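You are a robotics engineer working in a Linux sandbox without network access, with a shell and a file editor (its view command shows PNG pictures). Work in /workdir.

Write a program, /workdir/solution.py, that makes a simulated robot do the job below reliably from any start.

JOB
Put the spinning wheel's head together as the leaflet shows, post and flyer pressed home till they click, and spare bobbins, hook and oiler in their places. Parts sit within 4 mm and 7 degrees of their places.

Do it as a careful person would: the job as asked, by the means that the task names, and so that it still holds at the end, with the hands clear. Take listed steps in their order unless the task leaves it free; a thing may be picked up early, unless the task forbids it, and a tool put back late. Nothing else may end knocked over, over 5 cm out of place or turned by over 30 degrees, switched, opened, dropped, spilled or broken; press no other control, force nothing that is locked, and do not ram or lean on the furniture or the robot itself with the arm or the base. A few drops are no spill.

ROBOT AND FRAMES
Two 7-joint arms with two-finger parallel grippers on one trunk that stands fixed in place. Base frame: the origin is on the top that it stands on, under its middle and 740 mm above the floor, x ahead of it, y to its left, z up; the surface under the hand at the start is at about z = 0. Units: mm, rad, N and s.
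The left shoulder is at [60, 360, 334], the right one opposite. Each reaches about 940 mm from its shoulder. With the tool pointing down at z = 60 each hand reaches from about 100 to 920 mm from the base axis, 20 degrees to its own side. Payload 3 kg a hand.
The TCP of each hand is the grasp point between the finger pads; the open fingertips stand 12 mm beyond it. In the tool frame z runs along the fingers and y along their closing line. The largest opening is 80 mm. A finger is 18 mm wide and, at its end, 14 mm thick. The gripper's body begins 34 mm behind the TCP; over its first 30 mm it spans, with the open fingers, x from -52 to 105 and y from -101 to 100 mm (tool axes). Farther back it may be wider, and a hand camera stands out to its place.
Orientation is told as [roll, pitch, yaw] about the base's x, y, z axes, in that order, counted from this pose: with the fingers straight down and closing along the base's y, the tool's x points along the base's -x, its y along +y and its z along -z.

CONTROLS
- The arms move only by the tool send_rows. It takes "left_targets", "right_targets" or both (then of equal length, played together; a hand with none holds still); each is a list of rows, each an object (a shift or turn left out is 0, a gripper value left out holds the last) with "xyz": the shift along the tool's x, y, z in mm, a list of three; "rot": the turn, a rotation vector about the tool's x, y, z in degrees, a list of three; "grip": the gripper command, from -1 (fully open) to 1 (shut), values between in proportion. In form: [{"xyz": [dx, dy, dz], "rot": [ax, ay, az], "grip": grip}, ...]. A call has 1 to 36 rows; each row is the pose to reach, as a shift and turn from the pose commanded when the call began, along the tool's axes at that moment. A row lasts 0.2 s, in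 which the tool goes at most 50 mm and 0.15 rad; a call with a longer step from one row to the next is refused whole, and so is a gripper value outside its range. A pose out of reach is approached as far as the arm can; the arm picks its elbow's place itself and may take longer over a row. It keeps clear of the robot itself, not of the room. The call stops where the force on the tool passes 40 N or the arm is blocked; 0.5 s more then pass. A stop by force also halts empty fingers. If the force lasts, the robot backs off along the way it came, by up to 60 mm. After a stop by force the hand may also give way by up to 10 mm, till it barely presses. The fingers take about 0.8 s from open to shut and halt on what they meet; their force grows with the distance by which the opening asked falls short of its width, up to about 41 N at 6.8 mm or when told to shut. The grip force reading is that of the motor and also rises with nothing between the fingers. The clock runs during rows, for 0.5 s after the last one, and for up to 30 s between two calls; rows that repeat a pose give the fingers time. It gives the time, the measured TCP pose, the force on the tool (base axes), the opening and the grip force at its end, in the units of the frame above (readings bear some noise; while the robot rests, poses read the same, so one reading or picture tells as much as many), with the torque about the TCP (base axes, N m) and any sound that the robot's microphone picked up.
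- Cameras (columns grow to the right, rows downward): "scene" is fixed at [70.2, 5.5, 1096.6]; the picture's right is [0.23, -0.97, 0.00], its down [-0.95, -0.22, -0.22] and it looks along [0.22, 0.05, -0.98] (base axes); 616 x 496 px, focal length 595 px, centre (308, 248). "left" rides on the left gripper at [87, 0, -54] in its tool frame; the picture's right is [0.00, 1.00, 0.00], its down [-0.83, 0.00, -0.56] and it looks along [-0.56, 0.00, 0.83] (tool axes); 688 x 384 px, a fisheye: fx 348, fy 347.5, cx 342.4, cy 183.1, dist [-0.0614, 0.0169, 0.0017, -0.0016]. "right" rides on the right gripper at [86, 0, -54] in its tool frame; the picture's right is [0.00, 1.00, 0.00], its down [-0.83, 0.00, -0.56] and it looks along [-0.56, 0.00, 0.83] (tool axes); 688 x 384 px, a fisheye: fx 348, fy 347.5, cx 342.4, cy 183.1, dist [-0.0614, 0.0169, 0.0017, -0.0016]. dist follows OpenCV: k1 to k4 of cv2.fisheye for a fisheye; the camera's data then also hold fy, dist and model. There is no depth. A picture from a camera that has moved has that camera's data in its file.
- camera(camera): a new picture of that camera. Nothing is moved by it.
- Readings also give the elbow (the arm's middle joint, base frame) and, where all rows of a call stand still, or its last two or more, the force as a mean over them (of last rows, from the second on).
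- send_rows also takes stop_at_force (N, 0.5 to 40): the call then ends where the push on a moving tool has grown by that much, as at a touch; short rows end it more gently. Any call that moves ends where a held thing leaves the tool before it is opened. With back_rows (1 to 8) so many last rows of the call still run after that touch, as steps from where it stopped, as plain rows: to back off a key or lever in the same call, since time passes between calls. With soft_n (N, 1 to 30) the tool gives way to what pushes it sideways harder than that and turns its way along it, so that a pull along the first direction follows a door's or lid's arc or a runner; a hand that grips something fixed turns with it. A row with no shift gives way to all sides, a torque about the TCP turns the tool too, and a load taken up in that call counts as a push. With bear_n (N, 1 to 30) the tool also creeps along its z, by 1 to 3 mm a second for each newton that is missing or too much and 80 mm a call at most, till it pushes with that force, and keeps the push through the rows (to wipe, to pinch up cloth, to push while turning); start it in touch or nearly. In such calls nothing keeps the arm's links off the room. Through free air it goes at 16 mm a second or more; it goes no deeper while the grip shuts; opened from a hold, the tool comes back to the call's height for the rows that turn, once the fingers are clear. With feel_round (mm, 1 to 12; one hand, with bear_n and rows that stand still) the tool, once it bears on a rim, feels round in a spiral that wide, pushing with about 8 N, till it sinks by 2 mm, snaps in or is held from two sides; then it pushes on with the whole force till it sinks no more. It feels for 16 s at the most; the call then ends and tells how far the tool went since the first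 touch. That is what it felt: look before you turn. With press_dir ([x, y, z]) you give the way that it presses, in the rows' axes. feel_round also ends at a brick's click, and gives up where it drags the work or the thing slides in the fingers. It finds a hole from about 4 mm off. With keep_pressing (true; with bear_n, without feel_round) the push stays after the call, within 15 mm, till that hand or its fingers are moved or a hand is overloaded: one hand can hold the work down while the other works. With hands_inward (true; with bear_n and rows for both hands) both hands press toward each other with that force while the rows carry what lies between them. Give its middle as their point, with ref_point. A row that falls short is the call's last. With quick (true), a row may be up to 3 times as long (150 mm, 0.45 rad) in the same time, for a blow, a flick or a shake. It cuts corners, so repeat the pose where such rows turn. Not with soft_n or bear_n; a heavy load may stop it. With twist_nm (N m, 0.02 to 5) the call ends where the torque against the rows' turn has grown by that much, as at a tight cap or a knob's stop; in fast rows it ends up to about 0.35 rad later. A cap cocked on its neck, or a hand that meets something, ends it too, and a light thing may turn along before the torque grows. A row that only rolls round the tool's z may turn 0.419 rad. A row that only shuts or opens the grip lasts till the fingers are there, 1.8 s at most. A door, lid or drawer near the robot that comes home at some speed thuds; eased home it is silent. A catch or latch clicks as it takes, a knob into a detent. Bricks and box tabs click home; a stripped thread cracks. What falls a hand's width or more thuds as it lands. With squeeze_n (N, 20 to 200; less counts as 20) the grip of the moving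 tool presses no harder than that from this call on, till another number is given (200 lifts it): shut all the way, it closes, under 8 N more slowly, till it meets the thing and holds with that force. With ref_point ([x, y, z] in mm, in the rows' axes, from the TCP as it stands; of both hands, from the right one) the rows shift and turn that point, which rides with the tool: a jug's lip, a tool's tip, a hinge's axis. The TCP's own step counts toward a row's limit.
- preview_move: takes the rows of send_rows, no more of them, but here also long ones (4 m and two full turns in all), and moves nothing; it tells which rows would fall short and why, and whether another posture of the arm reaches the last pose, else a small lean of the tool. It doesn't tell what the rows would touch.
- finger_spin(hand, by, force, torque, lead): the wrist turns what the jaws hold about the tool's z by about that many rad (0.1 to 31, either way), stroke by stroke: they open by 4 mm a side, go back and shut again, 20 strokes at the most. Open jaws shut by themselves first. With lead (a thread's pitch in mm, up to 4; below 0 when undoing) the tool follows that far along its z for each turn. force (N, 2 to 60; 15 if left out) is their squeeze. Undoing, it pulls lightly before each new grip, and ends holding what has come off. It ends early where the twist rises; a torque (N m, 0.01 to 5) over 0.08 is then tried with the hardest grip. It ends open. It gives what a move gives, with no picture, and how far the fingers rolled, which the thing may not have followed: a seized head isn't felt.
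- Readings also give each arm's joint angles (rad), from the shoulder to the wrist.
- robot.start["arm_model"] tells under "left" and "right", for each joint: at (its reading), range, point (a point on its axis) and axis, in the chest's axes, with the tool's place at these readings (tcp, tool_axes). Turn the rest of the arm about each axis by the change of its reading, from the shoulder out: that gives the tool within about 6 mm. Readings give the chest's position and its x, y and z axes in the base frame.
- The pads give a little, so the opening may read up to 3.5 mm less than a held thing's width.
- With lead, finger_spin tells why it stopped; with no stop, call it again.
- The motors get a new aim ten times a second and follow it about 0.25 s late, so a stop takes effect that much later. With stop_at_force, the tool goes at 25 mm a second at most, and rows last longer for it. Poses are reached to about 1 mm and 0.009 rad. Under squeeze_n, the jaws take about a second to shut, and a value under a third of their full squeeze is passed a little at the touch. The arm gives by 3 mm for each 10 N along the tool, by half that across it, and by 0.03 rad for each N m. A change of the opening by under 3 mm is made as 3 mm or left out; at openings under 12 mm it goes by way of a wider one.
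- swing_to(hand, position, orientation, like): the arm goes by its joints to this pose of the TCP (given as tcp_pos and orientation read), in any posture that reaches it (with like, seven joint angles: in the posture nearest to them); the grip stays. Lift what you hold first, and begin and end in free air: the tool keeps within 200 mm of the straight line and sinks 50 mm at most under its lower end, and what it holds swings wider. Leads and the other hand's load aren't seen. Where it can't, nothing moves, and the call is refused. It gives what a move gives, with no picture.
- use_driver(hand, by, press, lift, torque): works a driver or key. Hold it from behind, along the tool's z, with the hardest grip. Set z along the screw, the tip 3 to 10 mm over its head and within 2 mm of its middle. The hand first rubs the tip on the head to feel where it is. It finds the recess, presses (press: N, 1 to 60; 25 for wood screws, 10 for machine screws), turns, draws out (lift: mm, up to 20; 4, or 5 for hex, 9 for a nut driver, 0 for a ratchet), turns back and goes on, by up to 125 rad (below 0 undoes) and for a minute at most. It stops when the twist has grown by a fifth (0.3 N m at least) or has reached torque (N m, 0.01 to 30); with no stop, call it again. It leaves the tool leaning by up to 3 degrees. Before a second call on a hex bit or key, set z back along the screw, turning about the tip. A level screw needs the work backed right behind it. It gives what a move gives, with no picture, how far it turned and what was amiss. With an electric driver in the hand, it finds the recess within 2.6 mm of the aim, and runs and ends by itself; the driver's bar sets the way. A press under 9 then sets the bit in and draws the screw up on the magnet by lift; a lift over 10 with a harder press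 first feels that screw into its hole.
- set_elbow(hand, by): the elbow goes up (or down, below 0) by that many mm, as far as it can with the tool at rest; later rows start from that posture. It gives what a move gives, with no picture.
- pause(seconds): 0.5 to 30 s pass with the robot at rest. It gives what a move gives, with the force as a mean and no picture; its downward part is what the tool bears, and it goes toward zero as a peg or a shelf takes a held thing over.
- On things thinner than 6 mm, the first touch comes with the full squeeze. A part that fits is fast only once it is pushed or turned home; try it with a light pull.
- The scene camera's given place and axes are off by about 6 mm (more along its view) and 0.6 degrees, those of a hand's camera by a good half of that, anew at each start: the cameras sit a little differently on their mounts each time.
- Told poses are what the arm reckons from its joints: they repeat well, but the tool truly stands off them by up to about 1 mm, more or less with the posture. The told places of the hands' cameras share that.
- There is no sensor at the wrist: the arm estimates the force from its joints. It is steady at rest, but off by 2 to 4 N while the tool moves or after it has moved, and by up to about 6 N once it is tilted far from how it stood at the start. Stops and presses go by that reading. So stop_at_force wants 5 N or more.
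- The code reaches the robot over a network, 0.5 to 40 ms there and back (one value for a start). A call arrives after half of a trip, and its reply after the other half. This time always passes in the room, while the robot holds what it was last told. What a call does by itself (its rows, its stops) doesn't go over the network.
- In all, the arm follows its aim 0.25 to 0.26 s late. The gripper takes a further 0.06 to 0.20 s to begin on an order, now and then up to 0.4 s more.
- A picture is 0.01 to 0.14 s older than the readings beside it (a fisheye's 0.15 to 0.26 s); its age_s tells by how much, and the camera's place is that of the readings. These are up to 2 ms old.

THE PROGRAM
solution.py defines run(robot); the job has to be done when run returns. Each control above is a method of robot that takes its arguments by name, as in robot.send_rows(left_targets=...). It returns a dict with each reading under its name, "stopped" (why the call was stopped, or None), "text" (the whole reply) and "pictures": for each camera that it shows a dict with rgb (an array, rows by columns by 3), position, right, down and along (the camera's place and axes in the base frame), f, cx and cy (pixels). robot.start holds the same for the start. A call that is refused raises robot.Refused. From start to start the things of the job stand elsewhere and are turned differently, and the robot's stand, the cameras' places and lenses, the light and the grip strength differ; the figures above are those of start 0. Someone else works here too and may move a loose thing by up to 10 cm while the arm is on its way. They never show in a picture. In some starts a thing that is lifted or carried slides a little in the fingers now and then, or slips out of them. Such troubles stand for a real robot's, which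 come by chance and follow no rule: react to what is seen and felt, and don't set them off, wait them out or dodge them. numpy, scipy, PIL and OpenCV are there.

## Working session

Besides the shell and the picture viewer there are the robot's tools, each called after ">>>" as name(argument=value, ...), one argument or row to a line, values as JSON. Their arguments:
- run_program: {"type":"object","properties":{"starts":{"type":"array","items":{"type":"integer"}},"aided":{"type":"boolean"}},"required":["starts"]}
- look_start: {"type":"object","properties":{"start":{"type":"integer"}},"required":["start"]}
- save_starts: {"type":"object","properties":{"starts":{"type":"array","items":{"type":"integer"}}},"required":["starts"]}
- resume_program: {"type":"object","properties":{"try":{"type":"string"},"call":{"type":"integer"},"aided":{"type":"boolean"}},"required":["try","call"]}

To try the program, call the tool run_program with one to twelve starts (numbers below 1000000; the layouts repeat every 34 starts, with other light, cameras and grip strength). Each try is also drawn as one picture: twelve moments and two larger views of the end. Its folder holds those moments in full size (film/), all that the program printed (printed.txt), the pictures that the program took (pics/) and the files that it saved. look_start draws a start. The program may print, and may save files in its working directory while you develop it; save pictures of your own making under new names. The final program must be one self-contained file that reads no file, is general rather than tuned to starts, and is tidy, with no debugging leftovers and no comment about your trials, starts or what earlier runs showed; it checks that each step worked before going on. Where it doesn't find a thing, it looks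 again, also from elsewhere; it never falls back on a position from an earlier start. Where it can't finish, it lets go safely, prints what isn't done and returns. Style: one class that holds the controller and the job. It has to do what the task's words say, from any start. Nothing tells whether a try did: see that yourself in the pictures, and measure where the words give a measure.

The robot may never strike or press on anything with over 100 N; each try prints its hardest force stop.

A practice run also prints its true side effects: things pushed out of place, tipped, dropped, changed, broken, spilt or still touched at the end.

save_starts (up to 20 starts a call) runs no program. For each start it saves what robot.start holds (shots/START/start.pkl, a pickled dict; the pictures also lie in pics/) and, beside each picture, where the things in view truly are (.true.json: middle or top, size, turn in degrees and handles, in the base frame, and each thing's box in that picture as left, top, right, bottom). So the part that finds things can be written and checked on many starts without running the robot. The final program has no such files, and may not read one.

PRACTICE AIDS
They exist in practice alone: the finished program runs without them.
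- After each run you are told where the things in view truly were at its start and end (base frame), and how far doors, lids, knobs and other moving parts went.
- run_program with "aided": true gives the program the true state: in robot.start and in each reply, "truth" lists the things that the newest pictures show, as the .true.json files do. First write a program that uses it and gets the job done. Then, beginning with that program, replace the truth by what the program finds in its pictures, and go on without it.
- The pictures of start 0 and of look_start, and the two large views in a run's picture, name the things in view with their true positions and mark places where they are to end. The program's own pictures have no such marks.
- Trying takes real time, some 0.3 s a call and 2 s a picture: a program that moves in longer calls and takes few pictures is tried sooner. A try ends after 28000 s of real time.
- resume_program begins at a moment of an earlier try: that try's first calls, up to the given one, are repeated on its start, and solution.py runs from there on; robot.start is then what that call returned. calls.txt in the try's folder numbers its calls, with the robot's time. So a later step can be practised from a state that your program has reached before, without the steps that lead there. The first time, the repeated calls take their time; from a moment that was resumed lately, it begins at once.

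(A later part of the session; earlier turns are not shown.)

```bash
cd /workdir; ls my my/src; wc -l my/src/*; cat solution.py
```

```text
my:
__pycache__
build.sh
c1.py
c2.py
c3.py
cal0.npy
cal0.py
cal10.pkl
d1.py
d2.py
dev.py
devjob.py
diag.py
dims.py
exp1.py
f1.py
f2.py
f3.py
f4.py
f5.py
fake.py
ft.py
kin.py
leaf.png
lib.py
m0.png
m1.png
m2.png
m3.png
m4.png
m5.png
meas.py
mont.py
o1.txt
o2.txt
o_emptybobbin.png
o_flyer.png
o_greenbobbin.png
o_hook.png
o_innerpin.png
o_knob.png
o_oiler.png
o_post.png
o_redbobbin.png
o_spindle.png
o_washer.png
show.py
sol.py
src
st.py
sv.py
t.py
t1.py
t10.py
t11.py
t12.py
t13.py
t14.py
t15.py
t16.py
t17.py
t18.py
t2.py
t3.py
t4.py
t5.py
t6.py
t7.py
t8.py
t9.py
tab.py
tab2.py
v.png
vt.py
w0.pkl

my/src:
1_geom.py
2_models.py
3_vision.py
4_arm.py
5_job.py
6_see.py
6_tfind.py
7_handle.py
8_do.py
  191 my/src/1_geom.py
  164 my/src/2_models.py
  236 my/src/3_vision.py
  167 my/src/4_arm.py
  270 my/src/5_job.py
  129 my/src/6_see.py
  195 my/src/6_tfind.py
  109 my/src/7_handle.py
  226 my/src/8_do.py
 1687 total
import sys; sys.path.insert(0,'/workdir/my')
from exp1 import *
def run(robot):
    j=begin(robot); L,R=j.arms['left'],j.arms['right']; j.park(L); out=[]
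    foot=np.array([60,360,0.]); rad=unit(np.array([1,-1,0.]))
    for yaw in (0,45,90,135,180):
        def tool(r,z,tilt):
            return frame(foot+r*rad+z*Z,Z,rad)@turn(Y,tilt)@turn(Z,yaw)@turn(X,180)
        T=tool(330,300,0)
        j.reach(j.stations(R,np.array([[T,tool(250,200,0)]]),[0],j.tool_balls(80),j.obstacles(),5))
        for z,tilt in ((30,0),(70,0),(110,0),(200,0),(50,30),(130,30),(130,60)):
            Ts=[tool(260,z,tilt)]+[tool(r,z,tilt) for r in np.arange(240,65,-5)]
            cs=[untwist(inverse(R.aim)@T) for T in Ts]
            t=robot.preview_move(right_targets=[{'xyz':c[:3].tolist(),'rot':np.degrees(c[3:]).tolist()} for c in cs])['text']
            out.append((yaw,z,tilt,Ts,R.joints,t))
    pickle.dump(out,open('probe.pkl','wb'))
```

```bash
cd /workdir/my/src; cat 1_geom.py 2_models.py
```

```text
"""Assemble the spinning wheel's head as its leaflet shows.

Every thing is known by a small solid model. The models are matched to the
pictures to find the things, and they serve to keep the arms clear of them.
Lengths are in mm; a pose is a 4 x 4 matrix; a part's own z runs along its axis.
"""
from collections import namedtuple
from contextlib import suppress
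from heapq import merge
from itertools import islice
from types import SimpleNamespace

import cv2
import numpy as np
from scipy import ndimage
from scipy.sparse.csgraph import dijkstra
from scipy.spatial.transform import Rotation
from scipy.stats import theilslopes

X, Y, Z = np.eye(3)


# ---------------------------------------------------------------- poses

def shift(x=0.0, y=0.0, z=0.0):
    T = np.eye(4)
    T[:3, 3] = x, y, z
    return T


def turn(axis, degrees):
    T = np.eye(4)
    T[:3, :3] = Rotation.from_rotvec(np.radians(degrees) * np.asarray(axis, float)).as_matrix()
    return T


def twist(v):
    """The pose of a shift (three values) and a rotation vector (three more)."""
    T = shift(*v[:3])
    T[:3, :3] = Rotation.from_rotvec(v[3:6]).as_matrix()
    return T


def untwist(T):
    return np.r_[T[:3, 3], Rotation.from_matrix(T[:3, :3]).as_rotvec()]


def inverse(T):
    out = np.zeros_like(T)
    out[..., :3, :3] = np.swapaxes(T[..., :3, :3], -1, -2)
    out[..., :3, 3] = -np.einsum('...ji,...j->...i', T[..., :3, :3], T[..., :3, 3])
    out[..., 3, 3] = 1
    return out


def carry(T, points):
    """Points (n, 3) taken through one pose or through a stack of poses."""
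    return np.asarray(points, float) @ np.swapaxes(T[..., :3, :3], -1, -2) + T[..., None, :3, 3]


def spot(T, point=(0, 0, 0)):
    return T[..., :3, :3] @ np.asarray(point, float) + T[..., :3, 3]


def unit(v):
    return v / np.maximum(np.linalg.norm(v, axis=-1, keepdims=True), 1e-9)


def frame(origin, z, x_hint):
    z = unit(np.asarray(z, float))
    y = unit(np.cross(z, x_hint))
    T = shift(*origin)
    T[:3, :3] = np.c_[np.cross(y, z), y, z]
    return T


def between(A, B, share):
    return A @ twist(share * untwist(inverse(A) @ B))


def angle(a, b):
    return np.degrees(np.arccos(np.clip(np.sum(unit(a) * unit(b), -1), -1, 1)))


# ---------------------------------------------------------------- solids

Solid = namedtuple('Solid', 'pose half round top fillet corner stuff')
Rim = namedtuple('Rim', 'pose half round')
Solids = namedtuple('Solids', 'axes centre half round')


def box(x, y, z, stuff, fillet=0.0, corner=0.0, at=np.eye(4)):
    span = np.array([x, y, z], float)
    return Solid(at @ shift(*span.mean(1)), np.ptp(span, axis=1) / 2, False, 0.0, fillet, corner, stuff)


def rod(z0, z1, radius, stuff, top=None, fillet=0.0, at=np.eye(4)):
    """A cylinder along z, or a cone if the radius at its top is given."""
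    half = np.array([radius, radius, (z1 - z0) / 2], float)
    return Solid(at @ shift(z=(z0 + z1) / 2), half, True, radius if top is None else top, fillet, 0.0, stuff)


def hole(at, width, length=None):
    """The rim of a round or oblong hole that opens toward the z of its pose."""
    return Rim(at, np.array([length or width, width]) / 2, length is None)


def pack(placed):
    """Pairs of a pose and a list of solids, as arrays."""
    poses = np.array([T @ s.pose for T, solids in placed for s in solids]).reshape(-1, 4, 4)
    flat = [s for _, solids in placed for s in solids]
    half = np.array([[(s.half[0] + s.top) / 2] * 2 + [s.half[2]] if s.round else s.half for s in flat])
    return Solids(poses[:, :3, :3], poses[:, :3, 3], half.reshape(-1, 3), np.array([s.round for s in flat], bool))


def pick_out(solids, keep):
    return Solids(*(a[keep] for a in solids))


def local(solids, points):
    """Points (n, 3) in the axes of each solid: three arrays (n, m)."""
    origin = np.einsum('mji,mj->im', solids.axes, solids.centre)
    return [(points @ solids.axes[:, :, i].T - origin[i]).astype(np.float32) for i in range(3)]


def distances(solids, points):
    """Signed distance from each point to each solid."""
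    x, y, z = local(solids, points)
    hx, hy, hz = solids.half.T.astype(np.float32)
    a = np.where(solids.round, np.hypot(x, y), np.abs(x)) - hx
    b = np.where(solids.round, np.float32(-1e4), np.abs(y) - hy)
    c = np.abs(z) - hz
    outside = np.sqrt(np.maximum(a, 0) ** 2 + np.maximum(b, 0) ** 2 + np.maximum(c, 0) ** 2)
    return outside + np.minimum(np.maximum(np.maximum(a, b), c), 0)


def clearance(solids, centres, radii, enough=40.0):
    """Least gap between each set of balls (k, n, 3) and the solids, at most `enough`."""
    gaps = np.full(len(centres), float(enough))
    for i in range(0, len(centres), 16):
        points = centres[i:i + 16].reshape(-1, 3)
        reach = np.tile(radii, len(points) // len(radii))
        middle = (points.min(0) + points.max(0)) / 2
        span = (np.linalg.norm(points - middle, axis=1) + reach).max()
        near = pick_out(solids, distances(solids, middle[None])[0] < span + enough)
        if len(near.centre):
            gap = (distances(near, points).min(1) - reach).reshape(-1, len(radii)).min(1)
            gaps[i:i + 16] = np.minimum(gap, enough)
    return gaps


def hidden(solids, eye, points, slack=0.7):
    """Whether a solid lies on the line from each point to the eye."""
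    if not len(points) or not len(solids.centre):
        return np.zeros(len(points), bool)
    start = local(solids, points + slack * unit(eye - points))
    step = [e - s for e, s in zip(local(solids, eye[None]), start)]
    half = np.maximum(solids.half.T - 0.15, 0.05).astype(np.float32)
    with np.errstate(divide='ignore', invalid='ignore'):
        ends = [((-h - s) / d, (h - s) / d) for h, s, d in zip(half, start, step)]
        enter, leave = [np.minimum(*e) for e in ends], [np.maximum(*e) for e in ends]
        a = step[0] ** 2 + step[1] ** 2
        b = start[0] * step[0] + start[1] * step[1]
        root = np.sqrt(b * b - a * (start[0] ** 2 + start[1] ** 2 - half[0] ** 2))
        first = np.where(solids.round, (-b - root) / a, np.maximum(enter[0], enter[1]))
        last = np.where(solids.round, (-b + root) / a, np.minimum(leave[0], leave[1]))
        return (np.maximum(np.maximum(first, enter[2]), 0) < np.minimum(np.minimum(last, leave[2]), 1)).any(1)


def fill(solids, size=6.0):
    """Balls (x, y, z, radius) that cover the outside of some solids."""
    balls = []
    for s in solids:
        r = min(size, s.half[:2].min())
        inner = np.maximum(s.half - r, 0)
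        axes = [np.linspace(-h, h, int(np.ceil(h / max(r, 3) * 1.2)) + 1) for h in inner]
        if s.round:
            ring = np.linspace(0, 2 * np.pi, max(int(inner[0] / r * 4), 1), endpoint=False)
            points = np.array([(inner[0] * np.cos(a), inner[0] * np.sin(a), z) for a in ring for z in axes[2]])
        else:
            points = np.stack(np.meshgrid(*axes), -1).reshape(-1, 3)
            points = points[(np.abs(points) >= inner - 1e-6).any(1)]
        balls.append(np.c_[carry(s.pose, points), np.full(len(points), r)])
    return np.vstack(balls)


def lowest(solids):
    """The height of the lowest point of some solids."""
    up = np.abs(solids.axes[:, 2])
    of_rods = up[:, 2] * solids.half[:, 2] + np.hypot(up[:, 0], up[:, 1]) * solids.half[:, 0]
    return (solids.centre[:, 2] - np.where(solids.round, of_rods, np.sum(up * solids.half, 1))).min()
# ---------------------------------------------------------------- the things

Model = namedtuple('Model', 'solids rims')
ALONG_X = turn(Y, 90)
FLIP = turn(X, 180)
BASE_TOP, BOARD_TOP = 30.0, 20.0
MORTISE, OILER_HOLE, HOOK_HOLE = (-60, -40), (-115, 45), (-60, 45)
PIN_HOLES = (25, 45), (105, 45)
POST_TOP, BORE, TENON = 128.0, 96.0, 23.0
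SHAFT, WHORL = 146.0, 24.0


def bobbin(stuff, radius):
    return Model([rod(-42.5, -35.3, 25.7, 'beech', fillet=2), rod(-35.3, 35.3, radius, stuff),
                  rod(35.3, 42.5, 25.7, 'beech', fillet=2)],
                 [hole(shift(z=42.5), 9.6), hole(FLIP @ shift(z=42.5), 9.6)])


def slab(length, width, height, stuff, fillet=0.0, corner=0.0, at=np.eye(4)):
    return box((-length / 2, length / 2), (-width / 2, width / 2), (0, height), stuff, fillet, corner, at)


PIN = Model([rod(-59, 58.5, 4, 'steel', fillet=0.5)], [])
MODELS = {
    'base': Model([slab(290, 160, BASE_TOP, 'mahogany', 4, 20)],
                  [hole(shift(*MORTISE, BASE_TOP), 24.3, 30.4), hole(shift(*OILER_HOLE, BASE_TOP), 25.8),
                   hole(shift(*HOOK_HOLE, BASE_TOP), 15.8)] + [hole(shift(*p, BASE_TOP), 9.4) for p in PIN_HOLES]),
    'spindle board': Model([slab(220, 215, BOARD_TOP, 'beech', 1.7, 8), box((45, 57), (-82.5, -52.5), (20, 49), 'beech')],
                           [hole(shift(-75, 77.5, BOARD_TOP), 26.2), hole(shift(0, 2.5, BOARD_TOP), 9.6),
                            hole(shift(75, 2.5, BOARD_TOP), 24.4, 30.6)]),
    'bobbin board': Model([slab(220, 215, BOARD_TOP, 'beech', 1.7, 8)], []),
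    'post': Model([box((-18, 18), (-20, 20), (0, POST_TOP), 'mahogany', 4),
                   box((-15, 15), (-12, 12), (-TENON, 0), 'mahogany', 1)],
                  [hole(turn(Z, a) @ shift(18, 0, BORE) @ ALONG_X, d) for a in (0, 180) for d in (8.6, 17.3)]
                  + [hole(shift(z=POST_TOP), 9)]),
    'spindle': Model([rod(-24, -20.8, 21, 'beech'), rod(-20.8, -12.3, 15.2, 'beech'), rod(-12.3, -9.8, 26.8, 'beech'),
                      rod(-9.8, -3, 19, 'beech'), rod(-3, 0, 27, 'beech'), rod(0, SHAFT, 4, 'steel', fillet=1.5)], []),
    'washer': Model([rod(-2.5, 2.5, 14, 'black', fillet=0.5)], [hole(shift(z=2.5), 10), hole(FLIP @ shift(z=2.5), 10)]),
    'empty bobbin': bobbin('beech', 10.3),
    'red bobbin': bobbin('red', 21.4),
    'green bobbin': bobbin('green', 21.4),
    'flyer': Model([box((-8.5, 8.5), (-43.5, 43.5), (0, 20), 'mahogany', 2), rod(20, 40, 8, 'brass'),
                    box((-5, 5), (-43.5, -33), (-80, 0), 'mahogany', 2), box((-5, 5), (33, 43.5), (-80, 0), 'mahogany', 2)],
                   [hole(FLIP, 9.5)]),
    'knob': Model([rod(-18, 0, 3.8, 'beech'), rod(0, 5, 6.7, 'beech', top=11), rod(5, 16.6, 11, 'beech'),
                   rod(16.6, 22, 11, 'beech', top=7)], []),
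    'inner pin': PIN,
    'outer pin': PIN,
    'hook': Model([rod(0, 54, 7, 'blue', fillet=1), rod(54, 108, 0.8, 'steel')], []),
    'oiler': Model([rod(0, 50, 12, 'yellow', fillet=1), rod(50, 56, 12, 'yellow', top=6), rod(56, 63, 6, 'red'),
                    rod(63, 80, 6, 'red', top=1.6)], []),
}

# The seats that the boards have for their parts.
SEATS = {
    'spindle board': {'spindle': shift(-60.3, -67.5, 47) @ ALONG_X, 'hook': shift(-75, 2.5, 6),
                      'inner pin': shift(0, 77.5, 65), 'outer pin': shift(75, 77.5, 65)},
    'bobbin board': {'washer': shift(-85, -66.7, 25) @ ALONG_X, 'empty bobbin': shift(12.5, -65.5, 45.7) @ ALONG_X,
                     'flyer': shift(-16.8, 27.3, 38) @ ALONG_X,
                     'red bobbin': shift(70, 2.6, 62.5), 'green bobbin': shift(70, 77.6, 62.5)},
}

# How a thing may rest on a flat top: the tilt of its axis, and its roll about that axis.
UPRIGHT_OR_LYING = (0, 0), (90, 0)
RESTS = {'post': ((0, 0), (180, 0), (90, 0), (90, 90)), 'spindle': ((0, 0), (99, 0)), 'flyer': ((88, 0),),
         'knob': ((0, 0), (180, 0), (78, 0)), 'inner pin': ((90, 0),), 'outer pin': ((90, 0),),
         **dict.fromkeys(('washer', 'empty bobbin', 'red bobbin', 'green bobbin', 'hook', 'oiler'), UPRIGHT_OR_LYING),
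         **dict.fromkeys(('base', 'spindle board', 'bobbin board'), ((0, 0),))}

# The tilts at which a part is set down, so that it neither rolls nor topples.
STEADY = {'post': (90,), 'knob': (180,), 'oiler': (0,), 'hook': (90,), 'spindle': (0,), 'washer': (0,),
          **dict.fromkeys(('empty bobbin', 'red bobbin', 'green bobbin'), (0,))}

# Where the parts belong on the base.
POST = shift(*MORTISE, BASE_TOP)
AXLE = POST @ shift(-18, 0, BORE) @ ALONG_X
PLACES = {'post': POST, 'spindle': AXLE, 'washer': AXLE @ shift(z=38.5), 'empty bobbin': AXLE @ shift(z=83.5),
          'flyer': AXLE @ shift(z=130), 'knob': POST @ shift(z=POST_TOP),
          'inner pin': shift(*PIN_HOLES[0], 69), 'outer pin': shift(*PIN_HOLES[1], 69),
          'red bobbin': shift(*PIN_HOLES[0], 72.5), 'green bobbin': shift(*PIN_HOLES[1], 72.5),
          'oiler': shift(*OILER_HOLE, 10), 'hook': shift(*HOOK_HOLE, 10)}


def short_of(name, mm):
    """The shift that takes a part back along its way in."""
    return shift(z=-mm if name == 'spindle' else mm)


def combined(placed):
    """One model of several, each at its pose."""
    return Model(*([piece._replace(pose=T @ piece.pose) for T, model in placed for piece in model[kind]] for kind in (0, 1)))


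def easel(front, width):
    """A leaflet on its stand, from the pose of the middle of its front edge, with x pointing back."""
    sides = -width / 2, width / 2
    return [box((0, 30), sides, (0, 300), 'paper', at=front @ turn(Y, 26.8)), box((40, 200), sides, (0, 70), 'paper', at=front),
            box((100, 170), sides, (0, 190), 'paper', at=front)]


def resting(model, tilt, roll):
    T = turn(Y, tilt) @ turn(Z, roll)
    solids = pack([(T, model.solids)])
    return shift(*-np.average(solids.centre[:, :2], 0, solids.half.prod(1)), -lowest(solids)) @ T


# A hold is the tool's pose in a part's frame. With the fingers in the way, the part has to be let go
# `early` mm before it is home; a hold whose `early` is None serves only to move the part elsewhere.
Hold = namedtuple('Hold', 'pose width cost early')
# A part looks the same after any of its `turns`; its tip meets the way in `entry` mm before it is home.
Part = namedtuple('Part', 'holds turns squeeze entry')
ANY_ROLL = np.array([turn(Z, roll) for roll in range(0, 360, 15)])
HALF_TURNS = ANY_ROLL[::12]
REVERSIBLE = 'washer', 'empty bobbin', 'red bobbin', 'green bobbin', 'inner pin', 'outer pin'
THREADED = 'washer', 'empty bobbin', 'flyer'


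def holds(height, width, pitches, cost=0.0, short=0.0, rolls=(0,), early=0.0):
    """Holds across a part: down its axis at pitch 0, else leaning over, with the camera on either side."""
    return [Hold(turn(Z, roll) @ shift(z=height) @ turn(Y, side * pitch + 180) @ shift(z=-short), width, cost, early)
            for pitch in pitches for side in ((1, -1) if pitch else (1,)) for roll in rolls]


def pinches(height, width, radius, cost=0.0, early=0.0):
    """Holds from the side that close along a part's axis."""
    return [Hold(frame((radius, 0, height), -X, side * Y), width, cost, early) for side in (1, -1)]


def opening(hold):
    return min(hold.width + 14, 80)


def post_holds(roll, width):
    return (holds(110, width, (0, 15, 30, 45, 60, 75), rolls=[roll]) + holds(85, width, (60, 75, 90), rolls=[roll])
            + holds(62, width, (60, 75, 90), 0.2, 6, [roll])
            + [hold for z in (12, 37, 62, 90, 118) for hold in holds(z, width, (55, 90, 125), 0, 9, [roll], None)])


PIN_PART = Part(holds(48, 8, (0, 15, 30), 0.2) + holds(15, 8, (45, 60), 0.1) + holds(45, 8, (45, 60, 75, 90), 0.4)
                + holds(0, 8, (90,), 0, 7.5, early=None) + holds(40, 8, (90,), 0.5, 7.5), ANY_ROLL, 200, 20)
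SPARE_BOBBIN = Part(holds(39, 52, (0, 15, 30, 45), short=3) + holds(20, 43, (45, 60, 75, 90), 0.6), ANY_ROLL, 200, 98)
PARTS = {
    'post': Part(post_holds(0, 40) + post_holds(90, 36), HALF_TURNS, 200, TENON),
    'spindle': Part(holds(-10, 54, (105, 120), short=-2) + holds(45, 8, (60, 75, 90, 105, 120), 0.5, early=64)
                    + holds(75, 8, (75, 90, 105), 0.9, early=94), ANY_ROLL, 200, SHAFT),
    'washer': Part(holds(5, 28, (90,), short=8, early=2.5) + holds(4, 28, (75,), short=10, early=5)
                   + pinches(0, 5, 18.5, 0.8, 35) + holds(9, 28, (0,), 1.5, early=90), ANY_ROLL, 20, 110),
    'empty bobbin': Part(holds(0, 20.6, (90,)) + holds(-8, 20.6, (75,), 0.3) + holds(8, 20.6, (105,), 0.3)
                         + holds(39, 52, (30, 45, 60, 75, 90), 0.8) + holds(39, 52, (0,), 1.0, 3, early=None)
                         + pinches(39, 7.2, 25, 1.0) + pinches(-39, 7.2, 25, 1.5, 35), ANY_ROLL, 200, 105),
    'flyer': Part(holds(31.5, 16, (90, 75), short=3, rolls=(0, 15, -15)) + holds(33, 16, (100, 108), 0.1, 4, (0, 10, -10))
                  + holds(35, 16, (60, 45), 0.4) + holds(31.5, 16, (90,), 0.5, 5.5), HALF_TURNS, 200, 16),
    'knob': Part(holds(16, 22, (0, 15)) + holds(17, 22, (30, 45, 60)) + holds(13, 22, (75, 90, 105), 0.3, 4)
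                 + pinches(2, 40, 5, 0, None), ANY_ROLL, 20, 18),
    'inner pin': PIN_PART,
    'outer pin': PIN_PART,
    'red bobbin': SPARE_BOBBIN,
    'green bobbin': SPARE_BOBBIN,
    'oiler': Part(holds(50, 24, (0, 15)) + holds(47, 24, (30,)) + holds(43, 24, (45, 60, 75), 0.1)
                  + holds(50, 24, (15, 30), 0.8, early=12) + holds(43, 24, (45, 60, 75, 90), 0.8, 3, early=12),
                  ANY_ROLL, 20, 20),
    'hook': Part(holds(46, 14, (40, 50, 60, 70, 80)) + holds(46, 14, (40, 55, 70, 90), 0.8, 5, early=12)
                 + holds(85, 1.6, (0, 15, 30), 3.0), ANY_ROLL, 200, 20),
}
```

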